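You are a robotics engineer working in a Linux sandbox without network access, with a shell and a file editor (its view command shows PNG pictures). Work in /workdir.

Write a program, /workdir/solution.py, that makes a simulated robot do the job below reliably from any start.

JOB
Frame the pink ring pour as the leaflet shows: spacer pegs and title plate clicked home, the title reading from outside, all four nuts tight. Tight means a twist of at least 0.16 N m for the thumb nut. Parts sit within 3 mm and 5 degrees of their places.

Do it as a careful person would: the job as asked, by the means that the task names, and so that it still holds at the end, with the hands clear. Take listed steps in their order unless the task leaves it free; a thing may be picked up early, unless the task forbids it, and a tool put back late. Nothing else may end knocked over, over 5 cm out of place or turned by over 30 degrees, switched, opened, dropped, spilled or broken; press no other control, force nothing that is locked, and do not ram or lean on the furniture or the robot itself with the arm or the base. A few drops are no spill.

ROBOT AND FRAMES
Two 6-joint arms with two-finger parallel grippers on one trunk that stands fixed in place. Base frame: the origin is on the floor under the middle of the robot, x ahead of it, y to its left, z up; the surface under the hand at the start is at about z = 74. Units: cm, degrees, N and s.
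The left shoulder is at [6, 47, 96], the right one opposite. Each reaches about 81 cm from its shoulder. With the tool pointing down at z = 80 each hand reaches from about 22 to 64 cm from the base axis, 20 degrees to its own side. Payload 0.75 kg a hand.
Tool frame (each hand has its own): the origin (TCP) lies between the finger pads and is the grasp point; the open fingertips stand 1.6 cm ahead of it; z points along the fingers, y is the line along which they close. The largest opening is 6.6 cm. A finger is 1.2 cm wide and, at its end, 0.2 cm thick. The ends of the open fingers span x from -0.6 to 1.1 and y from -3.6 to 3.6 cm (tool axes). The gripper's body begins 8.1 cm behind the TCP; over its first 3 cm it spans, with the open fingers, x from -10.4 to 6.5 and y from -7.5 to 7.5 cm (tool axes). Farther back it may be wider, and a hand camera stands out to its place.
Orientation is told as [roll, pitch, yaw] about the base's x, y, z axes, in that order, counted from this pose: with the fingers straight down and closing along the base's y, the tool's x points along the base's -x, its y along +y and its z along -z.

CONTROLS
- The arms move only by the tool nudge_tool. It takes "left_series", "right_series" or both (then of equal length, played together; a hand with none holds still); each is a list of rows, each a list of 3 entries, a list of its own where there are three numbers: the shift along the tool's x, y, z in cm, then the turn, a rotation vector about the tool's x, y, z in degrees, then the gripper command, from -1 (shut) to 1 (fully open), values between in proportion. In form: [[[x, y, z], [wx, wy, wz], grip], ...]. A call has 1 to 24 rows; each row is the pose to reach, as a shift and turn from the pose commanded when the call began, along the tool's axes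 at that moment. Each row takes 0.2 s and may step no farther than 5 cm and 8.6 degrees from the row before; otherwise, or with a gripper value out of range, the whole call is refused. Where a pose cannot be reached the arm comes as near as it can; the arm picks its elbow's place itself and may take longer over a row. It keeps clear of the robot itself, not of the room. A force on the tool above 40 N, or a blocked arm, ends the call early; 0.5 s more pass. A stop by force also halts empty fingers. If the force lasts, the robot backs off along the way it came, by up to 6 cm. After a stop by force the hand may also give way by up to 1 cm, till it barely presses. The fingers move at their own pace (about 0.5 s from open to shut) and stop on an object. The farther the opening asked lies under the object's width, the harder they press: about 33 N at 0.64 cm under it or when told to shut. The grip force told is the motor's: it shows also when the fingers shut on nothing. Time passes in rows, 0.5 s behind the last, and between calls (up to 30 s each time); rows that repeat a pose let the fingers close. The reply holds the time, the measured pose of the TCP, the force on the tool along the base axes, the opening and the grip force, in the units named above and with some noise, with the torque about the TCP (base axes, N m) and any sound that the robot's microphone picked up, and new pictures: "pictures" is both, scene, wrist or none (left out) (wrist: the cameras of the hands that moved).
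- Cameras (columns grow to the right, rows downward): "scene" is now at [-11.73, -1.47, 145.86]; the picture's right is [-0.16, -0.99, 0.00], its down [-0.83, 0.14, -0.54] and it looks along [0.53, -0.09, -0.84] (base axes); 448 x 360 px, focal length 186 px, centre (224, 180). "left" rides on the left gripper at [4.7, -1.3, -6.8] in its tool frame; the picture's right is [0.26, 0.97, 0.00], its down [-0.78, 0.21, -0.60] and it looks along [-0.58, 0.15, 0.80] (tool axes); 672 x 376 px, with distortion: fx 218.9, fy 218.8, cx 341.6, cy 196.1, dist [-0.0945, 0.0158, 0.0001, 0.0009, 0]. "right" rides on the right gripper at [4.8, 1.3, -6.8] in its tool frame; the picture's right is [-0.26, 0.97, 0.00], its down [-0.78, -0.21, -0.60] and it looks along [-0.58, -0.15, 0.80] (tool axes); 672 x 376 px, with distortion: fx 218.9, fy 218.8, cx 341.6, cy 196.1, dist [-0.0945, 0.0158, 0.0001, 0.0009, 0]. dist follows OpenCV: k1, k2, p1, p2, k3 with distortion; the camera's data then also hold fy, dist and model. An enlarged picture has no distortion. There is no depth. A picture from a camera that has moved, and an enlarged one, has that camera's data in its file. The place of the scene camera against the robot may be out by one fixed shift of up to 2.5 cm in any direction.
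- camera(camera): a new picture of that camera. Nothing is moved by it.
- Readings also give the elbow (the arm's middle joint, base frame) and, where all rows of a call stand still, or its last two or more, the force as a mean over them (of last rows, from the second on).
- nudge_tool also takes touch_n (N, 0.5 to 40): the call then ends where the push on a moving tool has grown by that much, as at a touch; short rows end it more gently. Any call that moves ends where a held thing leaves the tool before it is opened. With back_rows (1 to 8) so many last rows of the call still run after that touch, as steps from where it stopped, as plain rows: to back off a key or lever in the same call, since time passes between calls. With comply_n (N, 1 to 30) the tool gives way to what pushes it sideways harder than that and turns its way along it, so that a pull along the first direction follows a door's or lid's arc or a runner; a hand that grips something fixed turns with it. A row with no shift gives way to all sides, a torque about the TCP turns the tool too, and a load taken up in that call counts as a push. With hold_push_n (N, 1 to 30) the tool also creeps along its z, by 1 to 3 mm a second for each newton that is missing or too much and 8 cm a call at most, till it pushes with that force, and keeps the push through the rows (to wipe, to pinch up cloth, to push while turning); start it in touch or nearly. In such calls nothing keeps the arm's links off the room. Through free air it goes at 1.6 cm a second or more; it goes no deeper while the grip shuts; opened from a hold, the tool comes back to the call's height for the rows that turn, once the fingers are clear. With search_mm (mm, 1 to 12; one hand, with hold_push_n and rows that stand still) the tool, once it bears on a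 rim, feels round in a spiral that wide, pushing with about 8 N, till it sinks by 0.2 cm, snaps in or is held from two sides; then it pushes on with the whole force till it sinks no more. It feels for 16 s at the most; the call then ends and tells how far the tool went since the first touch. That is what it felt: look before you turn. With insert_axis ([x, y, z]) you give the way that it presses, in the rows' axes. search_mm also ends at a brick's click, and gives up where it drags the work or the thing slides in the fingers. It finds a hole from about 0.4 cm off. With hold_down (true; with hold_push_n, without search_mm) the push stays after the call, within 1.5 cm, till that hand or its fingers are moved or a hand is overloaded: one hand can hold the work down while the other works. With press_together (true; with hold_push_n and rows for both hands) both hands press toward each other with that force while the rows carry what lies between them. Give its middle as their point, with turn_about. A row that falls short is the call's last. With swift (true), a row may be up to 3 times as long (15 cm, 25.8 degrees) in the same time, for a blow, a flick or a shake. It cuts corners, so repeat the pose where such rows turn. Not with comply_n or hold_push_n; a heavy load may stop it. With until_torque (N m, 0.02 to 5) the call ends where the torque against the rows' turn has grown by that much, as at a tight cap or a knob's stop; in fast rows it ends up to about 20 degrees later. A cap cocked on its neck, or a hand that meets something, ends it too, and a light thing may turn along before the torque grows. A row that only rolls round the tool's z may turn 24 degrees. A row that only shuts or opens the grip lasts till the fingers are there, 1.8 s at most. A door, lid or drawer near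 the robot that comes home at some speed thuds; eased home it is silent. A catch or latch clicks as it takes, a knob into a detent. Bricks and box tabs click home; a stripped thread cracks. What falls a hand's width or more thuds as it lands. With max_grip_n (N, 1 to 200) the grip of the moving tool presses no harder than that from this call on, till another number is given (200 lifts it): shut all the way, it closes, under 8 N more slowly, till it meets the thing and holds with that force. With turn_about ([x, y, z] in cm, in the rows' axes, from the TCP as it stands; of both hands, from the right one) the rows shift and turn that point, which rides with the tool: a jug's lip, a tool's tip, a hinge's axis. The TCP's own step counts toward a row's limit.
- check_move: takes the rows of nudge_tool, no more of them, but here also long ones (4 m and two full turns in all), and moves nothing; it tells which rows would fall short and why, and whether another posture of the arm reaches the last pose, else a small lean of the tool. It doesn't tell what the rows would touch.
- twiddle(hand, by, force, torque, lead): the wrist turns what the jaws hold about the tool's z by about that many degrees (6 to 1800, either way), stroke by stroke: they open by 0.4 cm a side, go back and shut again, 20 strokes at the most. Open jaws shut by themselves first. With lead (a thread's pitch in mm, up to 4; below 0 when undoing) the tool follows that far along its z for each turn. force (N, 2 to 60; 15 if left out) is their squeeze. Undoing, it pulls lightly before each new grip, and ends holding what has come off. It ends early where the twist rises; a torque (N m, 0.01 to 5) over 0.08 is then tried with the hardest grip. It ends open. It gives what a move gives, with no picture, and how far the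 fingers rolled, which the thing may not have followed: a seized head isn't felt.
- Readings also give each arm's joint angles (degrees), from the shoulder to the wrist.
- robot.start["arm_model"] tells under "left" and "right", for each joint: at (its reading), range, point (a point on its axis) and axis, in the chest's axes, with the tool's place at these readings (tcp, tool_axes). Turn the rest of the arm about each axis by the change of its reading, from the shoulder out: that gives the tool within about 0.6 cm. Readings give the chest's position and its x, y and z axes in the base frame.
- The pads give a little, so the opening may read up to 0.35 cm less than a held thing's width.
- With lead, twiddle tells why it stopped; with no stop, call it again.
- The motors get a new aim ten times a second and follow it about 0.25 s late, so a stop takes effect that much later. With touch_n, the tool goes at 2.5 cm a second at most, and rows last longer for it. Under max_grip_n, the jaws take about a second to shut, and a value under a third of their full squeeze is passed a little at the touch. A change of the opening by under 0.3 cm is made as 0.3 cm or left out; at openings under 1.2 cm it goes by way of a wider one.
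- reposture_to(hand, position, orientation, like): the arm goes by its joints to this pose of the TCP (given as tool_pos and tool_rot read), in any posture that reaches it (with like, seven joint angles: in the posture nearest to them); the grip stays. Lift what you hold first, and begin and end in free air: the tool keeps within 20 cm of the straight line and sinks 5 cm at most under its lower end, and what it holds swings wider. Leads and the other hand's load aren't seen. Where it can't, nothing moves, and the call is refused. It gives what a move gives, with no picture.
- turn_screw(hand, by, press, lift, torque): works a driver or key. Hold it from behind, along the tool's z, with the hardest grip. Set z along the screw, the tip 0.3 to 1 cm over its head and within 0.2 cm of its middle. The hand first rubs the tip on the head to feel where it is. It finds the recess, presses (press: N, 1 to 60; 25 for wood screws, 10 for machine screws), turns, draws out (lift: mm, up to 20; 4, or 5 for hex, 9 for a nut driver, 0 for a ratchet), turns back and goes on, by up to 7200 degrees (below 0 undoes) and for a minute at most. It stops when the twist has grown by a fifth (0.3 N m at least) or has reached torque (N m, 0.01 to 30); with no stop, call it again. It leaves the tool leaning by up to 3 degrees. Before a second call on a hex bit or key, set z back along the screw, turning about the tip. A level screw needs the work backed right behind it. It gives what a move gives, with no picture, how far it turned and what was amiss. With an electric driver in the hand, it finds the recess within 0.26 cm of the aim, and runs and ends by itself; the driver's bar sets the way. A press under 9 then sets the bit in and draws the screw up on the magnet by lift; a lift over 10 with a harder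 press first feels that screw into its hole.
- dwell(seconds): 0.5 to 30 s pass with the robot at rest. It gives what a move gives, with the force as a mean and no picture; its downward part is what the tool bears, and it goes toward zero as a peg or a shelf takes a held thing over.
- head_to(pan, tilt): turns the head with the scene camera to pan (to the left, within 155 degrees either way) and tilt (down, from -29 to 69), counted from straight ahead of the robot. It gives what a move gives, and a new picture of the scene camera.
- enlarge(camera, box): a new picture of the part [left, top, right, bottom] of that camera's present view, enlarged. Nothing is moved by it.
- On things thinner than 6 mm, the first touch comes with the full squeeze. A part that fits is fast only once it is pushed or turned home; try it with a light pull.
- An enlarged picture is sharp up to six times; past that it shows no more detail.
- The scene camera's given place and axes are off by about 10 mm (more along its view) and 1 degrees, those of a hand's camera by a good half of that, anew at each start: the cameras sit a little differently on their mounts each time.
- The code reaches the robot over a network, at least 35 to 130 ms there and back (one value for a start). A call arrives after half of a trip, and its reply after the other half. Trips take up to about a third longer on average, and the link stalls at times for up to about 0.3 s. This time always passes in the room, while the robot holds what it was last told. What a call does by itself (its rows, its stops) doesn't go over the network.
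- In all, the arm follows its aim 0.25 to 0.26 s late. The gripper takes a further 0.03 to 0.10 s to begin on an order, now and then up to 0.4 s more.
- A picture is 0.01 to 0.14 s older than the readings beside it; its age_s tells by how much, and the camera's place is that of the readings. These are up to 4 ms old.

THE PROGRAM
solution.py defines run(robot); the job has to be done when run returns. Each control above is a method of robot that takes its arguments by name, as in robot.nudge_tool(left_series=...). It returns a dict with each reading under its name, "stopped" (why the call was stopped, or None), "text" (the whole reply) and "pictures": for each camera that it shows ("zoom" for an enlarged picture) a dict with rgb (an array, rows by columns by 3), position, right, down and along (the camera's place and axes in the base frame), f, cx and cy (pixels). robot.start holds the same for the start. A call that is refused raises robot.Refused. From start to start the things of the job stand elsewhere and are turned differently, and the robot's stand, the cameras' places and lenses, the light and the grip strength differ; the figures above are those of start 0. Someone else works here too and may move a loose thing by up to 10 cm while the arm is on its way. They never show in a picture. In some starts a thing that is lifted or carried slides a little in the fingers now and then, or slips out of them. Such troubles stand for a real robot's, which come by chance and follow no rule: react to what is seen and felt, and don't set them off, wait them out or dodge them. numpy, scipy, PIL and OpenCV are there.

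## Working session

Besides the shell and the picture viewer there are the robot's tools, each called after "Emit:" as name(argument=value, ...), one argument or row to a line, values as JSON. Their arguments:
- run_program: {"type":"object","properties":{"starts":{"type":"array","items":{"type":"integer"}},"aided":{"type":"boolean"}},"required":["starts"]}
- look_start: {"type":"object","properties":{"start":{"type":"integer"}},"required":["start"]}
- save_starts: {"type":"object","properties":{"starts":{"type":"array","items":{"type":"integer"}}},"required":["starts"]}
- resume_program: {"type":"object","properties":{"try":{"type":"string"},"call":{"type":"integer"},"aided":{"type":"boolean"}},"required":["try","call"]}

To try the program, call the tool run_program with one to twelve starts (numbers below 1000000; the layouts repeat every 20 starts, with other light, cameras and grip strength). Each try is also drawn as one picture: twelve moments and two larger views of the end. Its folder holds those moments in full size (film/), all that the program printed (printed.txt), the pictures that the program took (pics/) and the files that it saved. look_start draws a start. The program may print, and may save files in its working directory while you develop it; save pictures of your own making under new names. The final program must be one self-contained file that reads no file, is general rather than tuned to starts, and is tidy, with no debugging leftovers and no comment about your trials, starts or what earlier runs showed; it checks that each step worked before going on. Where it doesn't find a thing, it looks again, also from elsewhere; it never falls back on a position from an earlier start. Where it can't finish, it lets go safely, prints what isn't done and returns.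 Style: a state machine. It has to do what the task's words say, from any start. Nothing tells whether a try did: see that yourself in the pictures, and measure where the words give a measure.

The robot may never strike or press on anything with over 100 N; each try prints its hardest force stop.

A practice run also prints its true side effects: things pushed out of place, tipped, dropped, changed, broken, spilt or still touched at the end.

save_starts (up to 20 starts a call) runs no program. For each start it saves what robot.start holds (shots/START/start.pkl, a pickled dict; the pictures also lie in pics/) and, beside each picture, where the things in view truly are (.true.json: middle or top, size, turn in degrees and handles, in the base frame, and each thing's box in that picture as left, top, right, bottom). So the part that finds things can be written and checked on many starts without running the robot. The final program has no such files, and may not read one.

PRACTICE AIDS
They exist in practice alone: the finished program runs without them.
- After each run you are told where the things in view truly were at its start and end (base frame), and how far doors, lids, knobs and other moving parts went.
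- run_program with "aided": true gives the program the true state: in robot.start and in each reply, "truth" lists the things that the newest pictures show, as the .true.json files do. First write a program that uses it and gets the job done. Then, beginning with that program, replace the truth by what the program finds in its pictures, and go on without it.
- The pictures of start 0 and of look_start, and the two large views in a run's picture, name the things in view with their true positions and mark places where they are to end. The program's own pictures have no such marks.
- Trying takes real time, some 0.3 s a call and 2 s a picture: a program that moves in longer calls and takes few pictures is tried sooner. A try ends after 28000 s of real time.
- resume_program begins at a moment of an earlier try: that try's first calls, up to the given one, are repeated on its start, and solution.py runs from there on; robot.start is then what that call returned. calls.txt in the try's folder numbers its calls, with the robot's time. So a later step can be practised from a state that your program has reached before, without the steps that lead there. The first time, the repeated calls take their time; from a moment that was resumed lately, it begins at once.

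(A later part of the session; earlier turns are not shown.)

```bash
cd /workdir && ls && wc -l src/*.py && cat mk.sh && cat x1.py && cat src/dev.py
```

```text
__pycache__
an1.py
an10.py
an11.py
an12.py
an13.py
an14.py
an15.py
an16.py
an17.py
an18.py
an19.py
an2.py
an20.py
an21.py
an22.py
an23.py
an24.py
an25.py
an26.py
an3.py
an4.py
an5.py
an6.py
an7.py
an8.py
an9.py
base0.py
bx.py
cal.pkl
col.py
kin0.py
lib.py
lib0.py
lib35.py
lib36.py
mk.sh
mont.py
pics
pp.py
runs
sb.sh
seg.sh
sh.py
shots
solution.py
src
src_v1
src_v2
src_v3
src_v4
st1.py
st2.py
st3.py
start0
sysid.pkl
t1.py
t10.py
t11.py
t2.py
t20.py
t21.py
t3.py
t30.py
t31.py
t4.py
t5.py
t6.py
t7.py
t8.py
t9.py
tab.py
tab2.py
twin.py
v
vis0.py
x1.py
x2.py
   121 src/a_geometry.py
   300 src/b_vision.py
   330 src/c_arm.py
   139 src/d_shapes.py
   184 src/dev.py
   111 src/e_survey.py
   163 src/f_finding.py
   163 src/g_bench.py
   287 src/h_hands.py
   122 src/i_turning.py
   277 src/j_fitting.py
   268 src/k_job.py
  2465 total
#!/bin/bash
# mk.sh [experiment.py] : build solution.py (dev) and lib.py
cd /workdir
cat src/[a-z]_*.py src/dev.py > lib.py
if [ -n "$1" ]; then (echo "import sys; sys.path.insert(0,'/workdir')"; echo "from lib import *"; cat $1; echo "def run(robot): harness(robot, main)") > solution.py; fi
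python3 -c "import lib"
def main(r): go(r, stop=lambda job, name: job.setbacks > 12 or r.t > 2900)
# ======== development harness (not part of the final program)
import pickle, os, sys, time, traceback, json, glob
np.set_printoptions(precision=2, suppress=True, linewidth=200)
class Recorder:
    def __init__(s, robot):
        s._r = robot; s.start = robot.start; s.Refused = robot.Refused; s.log = []; s.n = 0; s.t = 0; s.truth = {}
        s._rec('start', {}, robot.start)
    def _rec(s, name, k, r):
        e = {a: v for a, v in r.items() if a != 'pictures'}
        e['pictures'] = {c: {a: v for a, v in p.items() if a != 'rgb'} for c, p in (r.get('pictures') or {}).items()}
        s.t = r.get('time_s', s.t); s.log.append((s.n, name, k, e))
    def __getattr__(s, name):
        if name.startswith('_'): raise AttributeError(name)
        f = getattr(s._r, name)
        def g(**k):
            s.n += 1
            try: r = f(**k)
            except s.Refused as e:
                s.log.append((s.n, name, k, {'refused': str(e)})); raise
            s._rec(name, k, r)
            x = [l for l in r.get('text', '').split('\n') if l and not l.startswith(('left_', 'right_', 'chest', 'head pan', 'time_s', 'left joints', 'right joints', 'taken', 'truth', 'stops so far'))]
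            if x and name not in ('camera', 'enlarge'): print('    #%d %.0fs %s: %s' % (s.n, s.t, name, ' | '.join(x)[:400]))
            return r
        return g
    def __reduce__(s): return (dict, ())
    def save(s): pickle.dump(s.log, open('log.pkl', 'wb'))
class Replay:
    class Refused(Exception): pass
    def __init__(s, folder):
        s.folder = folder; s.log = pickle.load(open(folder + '/log.pkl', 'rb')); s.i = 0; s.n = s.log[0][0]; s.t = 0
        have = sorted({int(os.path.basename(f).split('_')[0]) for f in glob.glob(folder + '/pics/*.png')} - {0}); want = [e[0] for e in s.log[1:] if e[3].get('pictures')]
        s.num = dict(zip(want[::-1], have[::-1])); s.start = s.get(0)
    def get(s, i):
        n, name, k, e = s.log[i]
        if 'refused' in e: raise s.Refused(e['refused'])
        e = dict(e); s.t = e.get('time_s', s.t)
        fs = {c: '%s/pics/%03d_%s.png' % (s.folder, s.num.get(n, 0), c) for c in e['pictures']}
        e['pictures'] = {c: dict(p, rgb=np.ascontiguousarray(cv2.imread(fs[c])[..., ::-1])) for c, p in e['pictures'].items() if os.path.exists(fs[c])}
        return e
    def seek(s, n): s.i = [e[0] for e in s.log].index(n); s.n = n
    def __getattr__(s, name):
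        if name.startswith('_'): raise AttributeError(name)
        def g(**k):
            s.i += 1; s.n += 1
            if s.i >= len(s.log) or s.log[s.i][1] != name: raise SystemExit('replay diverges at call %d: %s' % (s.n, name))
            return s.get(s.i)
        return g
    def __reduce__(s): return (dict, ())
    def save(s): pass
def overlay(fit, k=0, sc=1):
    o = fit.outlines[k]; a = sum(len(x.points) for x in fit.outlines[:k]); m = fit.matched[a:a + len(o.points)]
    im = cv2.resize(o.picture.rgb[..., ::-1].copy(), None, fx=sc, fy=sc, interpolation=cv2.INTER_CUBIC)
    for (u, v), g in zip(o.picture.pixels(apply(fit.pose, o.points)), m):
        cv2.circle(im, (int((u + .5) * sc * 16 - 8), int((v + .5) * sc * 16 - 8)), 14, (0, 255, 0) if g else (255, 0, 255), -1, cv2.LINE_AA, 4)
    return im
def drawn(picture, items, sc=1):
    im = cv2.resize(picture.rgb[..., ::-1].copy(), None, fx=sc, fy=sc, interpolation=cv2.INTER_CUBIC)
    for shape, T in items:
        for u, v in Outline(picture, shape, T).pixels:
            cv2.circle(im, (int((u + .5) * sc * 16 - 8), int((v + .5) * sc * 16 - 8)), 14, (0, 255, 0), -1, cv2.LINE_AA, 4)
    return im
def sheet(ims, cols, path='/workdir/v/a.png', sc=1):
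    H = max(i.shape[0] for i in ims); W = max(i.shape[1] for i in ims); rows = -(-len(ims) // cols)
    out = np.zeros((rows * H, cols * W, 3), np.uint8)
    for k, i in enumerate(ims): out[k // cols * H:k // cols * H + i.shape[0], k % cols * W:k % cols * W + i.shape[1]] = i
    cv2.imwrite(path, out if sc == 1 else cv2.resize(out, None, fx=sc, fy=sc, interpolation=cv2.INTER_AREA))
def P(T): return np.r_[T[:3, 3], yaw_of(T), tilt_of(T)]
def attach(job, r):
    job.robot = job.overview.robot = r
    for a in job.arms: a.robot = r
def checkpoint(job, tag=''):
    r = job.robot
    if isinstance(r, Recorder): pickle.dump((r.n, r.t, job), open('ck_%04d_%s.pkl' % (r.n, tag), 'wb')); r.save()
    print('== #%d %.0fs %s' % (r.n, r.t, tag))
def restore(r, folder, n):
    n, t, job = pickle.load(open(sorted(glob.glob('/workdir/runs/%s/ck_%04d_*.pkl' % (folder, n)))[-1], 'rb'))
    attach(job, r)
    if isinstance(r, Recorder): r.n = n; r.log[0] = (n,) + r.log[0][1:]
    return job
def truths(name, start):
    return [t for t in json.load(open('/workdir/shots/%d/pics/000_scene.true.json' % (start % 20)))['things'] if t['name'] == name]
def this_start(): return int(os.getcwd().split('start')[-1].split('_')[0])
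def harness(robot, main):
    r = Recorder(robot); keep = sys.stdout; sys.stdout = open('out.txt', 'w', buffering=1)
    try: main(r)
    except Exception: traceback.print_exc(file=sys.stdout); print('CRASH', traceback.format_exc()[-300:], file=keep)
    finally: r.save(); sys.stdout = keep
def revive(p): p.smooth = cv2.GaussianBlur(p.rgb.astype(np.float32), (0, 0), 0.7); return p
def shape_fit(views, fn, par, rounds=5, reaches=(10, 6, 4, 3), free=(.5, .5, .5, 5, 5, 5)):
    keys = list(par); par = dict(par)
    for k in range(rounds):
        H = np.eye(len(keys)); g = np.zeros(len(keys)); fits = []
        for v in views:
            fit = Fit([v[0]], fn(**par), v[1], free, reaches); v[1] = T = fit.pose; fits.append(fit)
            if not fit.outlines: continue
            o = fit.outlines[0]; eye = apply(inverse(T), v[0].camera[:3, 3]); r = o.misses(T); pts = o.points; J = []
            for key in keys:
                Q = np.concatenate([p.edges(eye) for p in fn(**dict(par, **{key: par[key] + 1e-4}))])[:, :3]
                if len(Q) == len(o.kept): o.points = Q[o.kept]; J.append((o.misses(T) - r) / 1e-4); o.points = pts
                else: J.append(0 * r)
            J = np.stack(J, 1); J[abs(J) > 500] = 0; K = np.stack([(o.misses(T @ twist(e * 1e-3)) - r) / 1e-3 for e in np.eye(6)], 1)
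            w = (o.weights / (1 + (r / (3 if k < rounds - 2 else 1.2)) ** 2) ** 2)[:, None]; M = np.linalg.inv(K.T @ (K * w) + np.diag(1 / np.array(free) ** 2)); C = J.T @ (K * w)
            H += J.T @ (J * w) - C @ M @ C.T; g += J.T @ (w[:, 0] * r) - C @ M @ (K.T @ (w[:, 0] * r))
        for key, x in zip(keys, np.clip(-np.linalg.solve(H, g), -.1, .1)): par[key] += x
    print({k: round(float(v), 3) for k, v in par.items()}, np.array([f.quality for f in fits]))
    return par, fits
def keep(name, im):
    cv2.imwrite(name + '.jpg', im)
def say(a, tag=''):
    T = a.tool(); print('  %-10s #%d tip %s miss %s rot %s F %s w %.2f' % (tag, a.robot.n, apply(T, TIP), apply(T, TIP) - apply(a.goal, TIP), turn_of(T @ inverse(a.goal)), a.force, a.width))

KINDS={k.name:k for k in (PEGS,NUTS,PLATES,DRILLED_RAILS,LOWER_RAILS,UPPER_RAILS,PAINTINGS)}
def kind_named(n): return KINDS[n]
Kind.__reduce__=lambda k:(kind_named,(k.name,))
Picture.__getstate__=lambda p:{k:v for k,v in p.__dict__.items() if k!='smooth'}
def _set(p,d): p.__dict__.update(d); revive(p)
Picture.__setstate__=_set
def seat_numbered(i): return SEATS[i]
Seat.__reduce__=lambda s:(seat_numbered,(SEATS.index(s),))
NOW={'r':None,'draw':True}
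def _n(): return NOW['r'].n if NOW['r'] is not None else -1
def _keepfit(fit,tag):
    if NOW['draw'] and fit.outlines and isinstance(NOW['r'],Recorder):
        ims=[overlay(fit,k) for k in range(len(fit.outlines))]
        for k,im in enumerate(ims): cv2.imwrite('f_%04d_%s%d.jpg'%(_n(),tag,k),im)
def _wrap(owner,name,after):
    f=getattr(owner,name) if not isinstance(owner,dict) else owner[name]
    def g(*a,**k):
        t=time.process_time(); res=f(*a,**k); after(res,time.process_time()-t,*a,**k); return res
    g.__name__=name
    if isinstance(owner,dict): owner[name]=g
    else: setattr(owner,name,g)
def _ex(fit,t,thing,view,*a,**k):
    print('  examine %s #%d q %.2f %s (was %s) %.1fs'%(thing.kind.name,_n(),fit.quality,P(fit.pose),P(thing.pose),t)); _keepfit(fit,'ex')
def _wa(res,t,b,*a,**k): print('  watch #%d %s %s %.1fs'%(_n(),res is not None,P(b.back),t))
def _lo(res,t,b,arm,wide,*a,**k):
    print('  locate #%d %s d %s'%(_n(),P(b.seen_back),twist_of(inverse(b.back)@b.seen_back)))
def _fd(res,t,h,target,until,rubbing): print('    feel_down #%d until %.2f -> %.2f F %s'%(_n(),until,res,h.arm.force))
def _ru(res,t,a,radius,sink): print('    rub #%d r %.2f tip %s F %s'%(_n(),radius,apply(a.tool(),TIP),a.force))
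def _le(res,t,tu,poses): print('    lead #%d %s want %s w %.2f F %s'%(_n(),res,P(poses[-1]),tu.hands.arm.width,tu.hands.arm.force))
def _cn(res,t,f,place,height):
    a=f.hands.arm; print('    centre #%d h %.2f nut %s moved %s miss %s over %.2f %s'%(_n(),height,res[0][:3,3],(res[0]-place)[:2,3],(res[0][:3,3]-apply(a.tool(),(0,0,1.2)))[:2],apply(a.tool(),TIP)[2]-place[2,3]+1.2,res[1]))
def _ch(res,t,h,view):
    print('  held #%d %s %s w %.2f'%(_n(),res,twist_of(h.held),h.arm.width))
    if NOW['draw'] and isinstance(NOW['r'],Recorder):
        for k,v in enumerate(view[-1:] if h.thing.kind.small else view): cv2.imwrite('f_%04d_held%d.jpg'%(_n(),k),drawn(v,[h.thing.solid()]))
def _me(res,t,f,seat,wide): print('  measured #%d %s %s fast %s'%(_n(),seat.kind.name,None if res is None else P(res),f.fast))
def _sv(res,t,b):
    print('  survey %.1fs'%t,'; '.join('%s %s'%(x.kind.name,P(x.pose)[[0,1,3]].round(1)) for x in b.loose))
def _pl(res,t,tu,seats): print('  plan %.1fs back %s seat %d stay %s'%(t,P(res[0]),SEATS.index(res[1]),res[0] is tu.bench.back))
def _gr(res,t,h,goal,width,name): say(h.arm,'grasp '+h.arm.name)
def _lu(res,t,h,target,height,*a,**k): say(h.arm,'lineup %.2f'%h.height_over(target))
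def _br(res,t,h,target,height,*a,**k): print('    bring #%d h %.2f -> %.2f F %s'%(_n(),height,h.height_over(target),h.arm.force))
def _ro(res,t,a,angle,*b,**k): print('    roll #%d %.0f j6 %.0f z %.2f w %.2f %s'%(_n(),angle,a.joints[5],a.tool()[2,3],a.width,a.stopped or ''))
def _bs(res,t,h,thing,place=None): print('  best_spot %.1fs %s %.2f %s'%(t,thing.kind.name,res[0],None if res[1] is None else P(res[1])))
def _bg(res,t,tu,route): print('  grip %.1fs %s %s n %d/%d'%(t,res[0].name,apply(res[2],TIP),res[3],len(route)))
def _cl(res,t,c,arm): print('  learned %s %d offsets %s back %s'%(arm.name,res,arm.offsets,P(c.back)))
_wrap(globals(),'examine',_ex); _wrap(Bench,'watch',_wa); _wrap(Bench,'locate',_lo); _wrap(Hands,'feel_down',_fd); _wrap(Arm,'rub',_ru); _wrap(Turner,'_lead',_le); _wrap(Fitter,'_centre_on_nut',_cn); _wrap(Hands,'check_hold',_ch); _wrap(Fitter,'measure',_me); _wrap(Bench,'survey',_sv)
_wrap(Turner,'plan',_pl); _wrap(Hands,'grasp',_gr); _wrap(Hands,'line_up',_lu); _wrap(Hands,'bring',_br); _wrap(Arm,'roll_to',_ro); _wrap(Hands,'best_spot',_bs)
_wrap(Turner,'_best_grip',_bg); _wrap(Calibration,'learn',_cl)
class Stop(Exception): pass
_step=Job.step
def _dev_step(job,state):
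    NOW['r']=job.robot; job.state_name=state.__name__
    checkpoint(job,state.__name__)
    if NOW.get('stop') and NOW['stop'](job,state.__name__): raise Stop()
    return _step(job,state)
Job.step=_dev_step
def go(r,stop=None):
    """Run the job from the start, or from the checkpoint whose readings match robot.start."""
    NOW['stop']=stop; NOW['r']=r; t=r.start.get('time_s',0); job=None; state='prepare'
    if t>0:
        for f in sorted(glob.glob('/workdir/runs/%s_start%d/ck_*.pkl'%(NOW.get('from','*'),this_start())))[::-1]:
            try: n,tt,j=pickle.load(open(f,'rb'))
            except Exception: continue
            if abs(tt-t)<0.051 and abs(j.arms[0].width-r.start['left_width'])<0.03:
                job=j; attach(job,r); r.n=n; r.log[0]=(n,)+r.log[0][1:]; state=job.state_name; print('resumed from',f); break
        assert job, 'no checkpoint at %s'%t
    else: job=Job(r)
    try: job.run(getattr(job,state))
    except Stop: print('stopped')
    print('END steps %d setbacks %d t %.0f filled %d'%(job.steps,job.setbacks,r.t,len(job.bench.filled) if job.bench else 0))
    print('END steps %d setbacks %d t %.0f filled %d'%(job.steps,job.setbacks,r.t,len(job.bench.filled) if job.bench else 0),file=sys.__stdout__)
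    return job
```

```bash
cd /workdir && cat src/a_*.py src/b_*.py
```

```text
"""Frame the pink ring pour as the leaflet shows.

Lengths are in cm and angles in degrees. Poses are 4 x 4 matrices in the base frame.
"""
import re
from contextlib import contextmanager

import cv2
import numpy as np
from scipy.optimize import least_squares
from scipy.spatial import ConvexHull
from scipy.spatial.transform import Rotation


class Setback(Exception):
    """A step did not work out. The state machine lets go, looks again and retries."""


# ---------------------------------------------------------------------------- geometry

UP = np.array([0.0, 0.0, 1.0])
TOOL_DOWN = np.diag([-1.0, 1.0, -1.0])


def pose(R=None, p=(0, 0, 0)):
    T = np.eye(4)
    T[:3, 3] = p
    if R is not None:
        T[:3, :3] = R
    return T


def shift(x=0.0, y=0.0, z=0.0):
    return pose(None, (x, y, z))


def inverse(T):
    return pose(T[:3, :3].T, -T[:3, :3].T @ T[:3, 3])


def apply(T, points):
    return np.asarray(points, float) @ T[:3, :3].T + T[:3, 3]


def unit(v):
    return v / np.maximum(np.linalg.norm(v, axis=-1, keepdims=True), 1e-9)


def turn(vector):
    return Rotation.from_rotvec(np.array(vector, float), degrees=True).as_matrix()


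def turn_of(T):
    return Rotation.from_matrix(T[:3, :3]).as_rotvec(degrees=True)


def twist(x):
    """The pose made of a shift x[:3] and a rotation vector x[3:]."""
    return pose(turn(x[3:]), x[:3])


def twist_of(T):
    return np.r_[T[:3, 3], turn_of(T)]


def rot_y(angle):
    c, s = np.cos(np.radians(angle)), np.sin(np.radians(angle))
    return np.array([[c, 0, s], [0, 1, 0], [-s, 0, c]])


def rot_z(angle):
    c, s = np.cos(np.radians(angle)), np.sin(np.radians(angle))
    return np.array([[c, -s, 0], [s, c, 0], [0, 0, 1]])


def heading(v):
    return np.degrees(np.arctan2(v[1], v[0]))


def yaw_of(T):
    return heading(T[:3, 0])


def tilt_of(T):
    return np.degrees(np.arccos(np.clip(T[2, 2], -1, 1)))


def wrap(angle, period=360):
    return (angle + period / 2) % period - period / 2


def flat(x, y, z, yaw=0.0):
    return pose(rot_z(yaw), (x, y, z))


def levelled(T, z):
    return flat(T[0, 3], T[1, 3], z, yaw_of(T))


def lean(azimuth, angle):
    """The rotation that swings a downward direction by `angle` toward `azimuth`."""
    return turn(rot_z(azimuth) @ [0, -angle, 0])


def distance(A, B):
    """How far apart two poses are, seen from above."""
    return float(np.hypot(*(A[:2, 3] - B[:2, 3])))


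def angle_between(A, B):
    return np.degrees(np.arccos(np.clip(((A[:3, :3] * B[:3, :3]).sum() - 1) / 2, -1, 1)))


def near(A, B, length, angle):
    return distance(A, B) < length and angle_between(A, B) < angle


def between(A, B, share):
    return pose(A[:3, :3] @ turn(share * turn_of(inverse(A) @ B)), A[:3, 3] + share * (B[:3, 3] - A[:3, 3]))


# ---------------------------------------------------------------------------- pictures and outline fitting

DARK, LIGHT, WARM, BLUISH = (-0.6, -0.6, -0.6), (0.6, 0.6, 0.6), (0.7, 0, -0.7), (0, 0, 1)


class Picture:
    """A picture with its lens model, the camera's pose, and the solids that hide part of the view."""

    def __init__(self, data):
        self.rgb = data["rgb"]
        self.smooth = cv2.GaussianBlur(self.rgb.astype(np.float32), (0, 0), 0.7)
        self.focal = np.array([data["f"], data.get("fy", data["f"])])
        self.centre = np.array([data["cx"], data["cy"]]) - 0.5
        self.lens = data.get("dist", np.zeros(5))
        U, _, V = np.linalg.svd(np.stack([data["right"], data["down"], data["along"]], 1))
        self.told = pose(U @ V, data["position"])
        self.camera = self.told
        self.blockers = []

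    def _distort(self, x):
        k1, k2, p1, p2 = self.lens[:4]
        a, b = x[..., :1], x[..., 1:]
        r2 = np.minimum(a * a + b * b, 4.5)
        skew = np.concatenate([2 * p1 * a * b + p2 * (r2 + 2 * a * a), p1 * (r2 + 2 * b * b) + 2 * p2 * a * b], -1)
        return (x * (1 + k1 * r2 + k2 * r2 * r2) + skew) * self.focal + self.centre

    def pixels(self, points):
        local = apply(inverse(self.camera), points)
        return self._distort(local[..., :2] / np.maximum(local[..., 2:], 0.1))

    def rays(self, pixels):
        pixels = np.asarray(pixels, float)
        x = (pixels - self.centre) / self.focal
        for _ in range(12):
            x = x + (pixels - self._distort(x)) / self.focal
        return unit(np.concatenate([x, np.ones_like(x[..., :1])], -1)) @ self.camera[:3, :3].T

    def on_level(self, pixels, z):
        """Where the rays through these pixels meet the height z."""
        rays, eye = self.rays(pixels), self.camera[:3, 3]
        return eye + rays * (z - eye[2]) / rays[..., 2:]

    def shows(self, points, margin=3):
        local, pixels = apply(inverse(self.camera), points), self.pixels(points)
        ahead = (local[..., 2] > 1) & (np.hypot(local[..., 0], local[..., 1]) < 2.1 * local[..., 2])
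        size = np.array(self.rgb.shape[1::-1])
        return ahead & ((pixels > margin) & (pixels < size - 1 - margin)).all(-1)

    def unblocked(self, points, others=(), margin=0.08):
        free = self.shows(points)
        for solids, T in list(self.blockers) + list(others):
            local, eye = apply(inverse(T), points), apply(inverse(T), self.camera[:3, 3])
            for solid in solids:
                free &= ~solid.hides(local, eye, margin)
        return free

    def sample(self, pixels, image=None):
        grid = pixels.astype(np.float32).reshape(-1, pixels.shape[-2], 2)
        image = self.smooth if image is None else image
        values = cv2.remap(image, grid[..., 0], grid[..., 1], cv2.INTER_LINEAR, borderMode=cv2.BORDER_REPLICATE)
        return values.reshape(*pixels.shape[:-1], -1)

    def colours(self, points):
        return self.sample(self.pixels(points))


def outside(excess):
    """The signed distance to a solid, from how far a point lies beyond each pair of its faces."""
    return np.linalg.norm(np.maximum(excess, 0), axis=-1) + np.minimum(excess.max(-1), 0)


def least_gap(points, solids, limit=3.0):
    """For each set of points (last but one axis), its distance to the nearest of some posed shapes."""
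    least = np.full(points.shape[:-2], limit)
    cloud = points.reshape(-1, 3)
    middle = (cloud.min(0) + cloud.max(0)) / 2
    radius = np.linalg.norm(cloud - middle, axis=1).max()
    for shape, T in solids:
        close = [solid for solid in shape if solid.gap(apply(inverse(T), middle)) < radius + limit]
        local = apply(inverse(T), points) if close else None
        for solid in close:
            least = np.minimum(least, solid.gap(local).min(-1))
    return least


class Box:
    """A block. `edges` gives rows of point, direction and whether the point is on the silhouette."""

    def __init__(self, low, high, tone=None, step=0.5, creases=True):
        self.low, self.high = np.array(low, float), np.array(high, float)
        self.middle, self.tone, self.step, self.creases = (self.low + self.high) / 2, tone, step, creases

    def edges(self, eye):
        rows = [np.zeros((0, 7))]
        faces = [((lo, e < lo), (hi, e > hi)) for lo, hi, e in zip(self.low, self.high, eye)]
        for a in range(3):
            b, c = (a + 1) % 3, (a + 2) % 3
            length = self.high[a] - self.low[a]
            n = max(2, int(length / self.step + 0.3))
            for at_b, seen_b in faces[b]:
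                for at_c, seen_c in faces[c]:
                    if seen_b != seen_c or (seen_b and self.creases):
                        row = np.zeros((n, 7))
                        row[:, a] = self.low[a] + (np.arange(n) + 0.5) / n * length
                        row[:, [b, c, 3 + a, 6]] = at_b, at_c, 1, seen_b != seen_c
                        rows.append(row)
        return np.concatenate(rows)

    def hides(self, points, eye, margin=-0.02):
        way = eye - points
        way = np.where(abs(way) < 1e-9, 1e-9, way)
        a, b = (self.low - margin - points) / way, (self.high + margin - points) / way
        return np.maximum(np.minimum(a, b).max(1), 0) < np.minimum(np.maximum(a, b).min(1), 1)

    def gap(self, points):
        return outside(abs(points - self.middle) - (self.high - self.low) / 2)

    def placed(self, T):
        """This block, shifted and turned by quarter turns."""
        corners = apply(T, [self.low, self.high])
        return Box(corners.min(0), corners.max(0), self.tone, self.step, self.creases)


class Cone:
    """An upright cylinder or blunt cone; with equal heights, a circle drawn on a face."""

    def __init__(self, xy, heights, radii, tone=None, count=24, rims=(True, True), step=0.25):
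        self.foot = np.array([*xy, 0.0])
        self.heights, self.radii = np.broadcast_to(heights, 2), np.broadcast_to(radii, 2)
        self.middle, self.tone, self.rims, self.step = self.foot + UP * self.heights.mean(), tone, rims, step
        self.length = self.heights[1] - self.heights[0]
        self.slope = (self.radii[1] - self.radii[0]) / self.length if self.length else 0.0
        angles = (np.arange(count) + 0.5) * 2 * np.pi / count
        self.spokes = np.stack([np.cos(angles), np.sin(angles), 0 * angles], 1)

    def edges(self, eye):
        eye, solid = eye - self.foot, self.length > 0
        radius_at_eye = self.radii[0] + self.slope * (eye[2] - self.heights[0])
        front = (self.spokes @ eye > radius_at_eye) & solid
        caps = (eye[2] < self.heights[0], eye[2] > self.heights[1])
        rows = [np.zeros((0, 7))]
        for end in (0, 1)[0 if solid else 1:]:
            if self.rims[end]:
                rim = self.foot + self.spokes * self.radii[end] + UP * self.heights[end]
                rows.append(np.column_stack([rim, np.cross(UP, self.spokes), front != caps[end]])[front | caps[end]])
        away = np.hypot(eye[0], eye[1])
        if solid and self.step and away > abs(radius_at_eye):
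            n = max(2, int(self.length / self.step + 0.3))
            for sign in (-1, 1):
                angle = np.arctan2(eye[1], eye[0]) + sign * np.arccos(radius_at_eye / away)
                a, b = self.foot + np.outer(self.radii, [np.cos(angle), np.sin(angle), 0]) + np.outer(self.heights, UP)
                line = a + (np.arange(n)[:, None] + 0.5) / n * (b - a)
                rows.append(np.column_stack([line, np.tile(unit(b - a), (n, 1)), np.ones(n)]))
        return np.concatenate(rows)

    def hides(self, points, eye, margin=-0.025):
        hit = np.zeros(len(points), bool)
        if self.length <= 0:
            return hit
        way, points = eye - points, points - self.foot
        rise = np.where(abs(way[:, 2]) < 1e-9, 1e-9, way[:, 2])
        a, b = (self.heights[0] - margin - points[:, 2]) / rise, (self.heights[1] + margin - points[:, 2]) / rise
        first, last = np.maximum(np.minimum(a, b), 0), np.minimum(np.maximum(a, b), 1)
        radius, growth = self.radii[0] + margin + self.slope * (points[:, 2] - self.heights[0]), self.slope * rise
        square = (way[:, :2] ** 2).sum(1) - growth ** 2
        nearest = (radius * growth - (points[:, :2] * way[:, :2]).sum(1)) / np.where(abs(square) < 1e-9, 1e-9, square)
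        for t in (first, last, np.clip(nearest, first, last)):
            hit |= np.linalg.norm(points[:, :2] + t[:, None] * way[:, :2], axis=1) < radius + growth * t
        return hit & (first < last)

    def gap(self, points):
        x, y, z = np.moveaxis(points - self.middle, -1, 0)
        radius = self.radii.mean() + self.slope * np.clip(z, -self.length / 2, self.length / 2)
        return outside(np.stack([np.hypot(x, y) - radius, abs(z) - self.length / 2], -1))

    def placed(self, T):
        return Cone(apply(T, self.foot)[:2], self.heights + T[2, 3], self.radii, self.tone, len(self.spokes),
                    self.rims, self.step)


class Hull:
    """A convex solid that only hides other things."""

    def __init__(self, corners):
        self.planes = np.unique(ConvexHull(corners).equations.round(6), axis=0)

    def hides(self, points, eye, margin=0.0):
        outside = points @ self.planes[:, :3].T + self.planes[:, 3] - margin
        rate = (eye - points) @ self.planes[:, :3].T
        rate = np.where(abs(rate) < 1e-9, 1e-9, rate)
        t = -outside / rate
        return np.maximum(np.where(rate < 0, t, -9).max(1), 0) < np.minimum(np.where(rate > 0, t, 9).min(1), 1)


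class Outline:
    """The visible edge points of a shape in one picture, with their inward normals in pixels."""

    def __init__(self, picture, shape, T, others=()):
        eye = apply(inverse(T), picture.camera[:3, 3])
        rows = [solid.edges(eye) for solid in shape]
        owner = np.concatenate([np.full(len(r), i) for i, r in enumerate(rows)])
        rows = np.concatenate(rows)
        self.kept = picture.unblocked(apply(T, rows[:, :3]), others)
        for i, solid in enumerate(shape):
            self.kept &= ~solid.hides(rows[:, :3], eye) | (owner == i)
        rows, self.owner = rows[self.kept], owner[self.kept]
        self.picture, self.points = picture, rows[:, :3]
        self.pixels = picture.pixels(apply(T, self.points))
        self.along = unit(picture.pixels(apply(T, self.points + 0.01 * rows[:, 3:6])) - self.pixels)
        normals = self.along[:, ::-1] * [-1, 1]
        middles = np.array([solid.middle for solid in shape])[self.owner]
        inward = picture.pixels(apply(T, self.points + 0.01 * unit(middles - self.points))) - self.pixels
        self.normals = normals * np.where((normals * inward).sum(1) < 0, -1, 1)[:, None]
        self.tones = np.array([solid.tone or (0, 0, 0) for solid in shape])[self.owner] * rows[:, 6:]

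    def strength(self, steps):
        """How strong colour steps are, with little credit for those that go against a solid's tone."""
        return np.linalg.norm(steps, axis=-1) * np.where((steps * self.tones[:, None]).sum(-1) < 0, 0.1, 1)

    def seek(self, reach):
        """Find, within `reach` pixels of each point, the edge that it belongs to."""
        offsets = np.arange(-reach - 2, reach + 2.1, 0.5)
        line = self.pixels[:, None] + offsets[None, :, None] * self.normals[:, None]
        values = sum(self.picture.sample(line + k * self.along[:, None]) for k in (-0.7, 0, 0.7)) / 3
        offsets, step = offsets[2:-2], self.strength(values[:, 3:-1] - values[:, 1:-3])
        inner = step[:, 1:-1]
        peaks = (inner >= step[:, :-2]) & (inner > step[:, 2:])
        score = peaks * np.sqrt(np.minimum(inner, 30)) * np.exp(-0.5 * (offsets[1:-1] / (0.7 * reach)) ** 2)
        best, each = score.argmax(1) + 1, np.arange(len(score))
        a, b, c = step[each, best - 1], step[each, best], step[each, best + 1]
        found = offsets[best] + np.clip(0.25 * (a - c) / np.minimum(a - 2 * b + c, -1e-6), -0.3, 0.3)
        self.found = self.pixels + found[:, None] * self.normals
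        self.weights = np.where(score.max(1) > 0, np.clip((b - 2) / 5, 0, 1), 0)

    def misses(self, T):
        return ((self.picture.pixels(apply(T, self.points)) - self.found) * self.normals).sum(1)


class Fit:
    """The pose of a shape that best matches the edges in some pictures.

    `freedom` tells how far the pose may stray from the guess: three shifts and three turns in its own axes.
    `quality` is the share of the visible outline that lies on an edge.
    """

    def __init__(self, pictures, shape, guess, freedom, reaches=(8, 5, 3, 2, 2), others=()):
        stiffness, x = np.diag(1 / np.array(freedom, float) ** 2), np.zeros(6)
        self.pose, self.quality, self.count, self.outlines = guess, 0.0, 0, []
        for reach in reaches:
            outlines = [Outline(picture, shape, guess @ twist(x), others) for picture in pictures]
            outlines = [outline for outline in outlines if len(outline.points)]
            if sum(len(outline.points) for outline in outlines) < 8:
                return
            for outline in outlines:
                outline.seek(reach)
            trust = np.concatenate([outline.weights for outline in outlines])

            def misses(change):
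                T = guess @ twist(change)
                return np.concatenate([outline.misses(T) for outline in outlines])

            miss = misses(x)
            slopes = np.stack([(misses(x + 1e-3 * axis) - miss) / 1e-3 for axis in np.eye(6)], 1)
            for _ in range(5):
                weights = trust / (1 + (miss / (0.3 * reach)) ** 2) ** 2
                normal = slopes.T @ (slopes * weights[:, None]) + stiffness
                step = -np.linalg.solve(normal, slopes.T @ (weights * miss) + stiffness @ x)
                x, miss = x + step, miss + slopes @ step
        self.pose, self.outlines, self.spread = guess @ twist(x), outlines, np.linalg.inv(normal)
        self.matched = (abs(miss) < 1.2) & (trust > 0.3)
        self.owner = np.concatenate([outline.owner for outline in outlines])
        self.quality, self.count = self.matched.mean(), len(miss)


def best_fit(fits):
    return max(fits, key=lambda fit: fit.quality, default=None)


def slide_to_edges(picture, shape, guess, reach, others=(), keep_level=True):
    """Shift a guess by up to `reach` pixels to where its outline covers the strongest edges."""
    outline = Outline(picture, shape, guess, others)
    if len(outline.points) < 8:
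        return guess
    stride = max(2.0, reach / 32)
    image = cv2.GaussianBlur(picture.smooth, (0, 0), 0.75 * stride)
    steps = np.arange(-reach, reach + 1, stride)
    offsets = np.stack(np.meshgrid(steps, steps), -1).reshape(-1, 2)
    places = outline.pixels[:, None] + offsets[None]
    slopes = sum(picture.sample(places, cv2.Sobel(image, -1, 1 - k, k) / 8) * outline.normals[:, None, k:k + 1]
                 for k in (0, 1))
    offset = offsets[np.minimum(outline.strength(slopes), 6).mean(0).argmax()]
    middle = apply(guess, outline.points.mean(0))
    goal = picture.pixels(middle) + offset
    if keep_level:
        return shift(*(picture.on_level(goal, middle[2]) - middle)) @ guess
    eye = picture.camera[:3, 3]
    swing = turn(np.degrees(np.cross(unit(middle - eye), picture.rays(goal))))
    return pose(swing, eye - swing @ eye) @ guess
```

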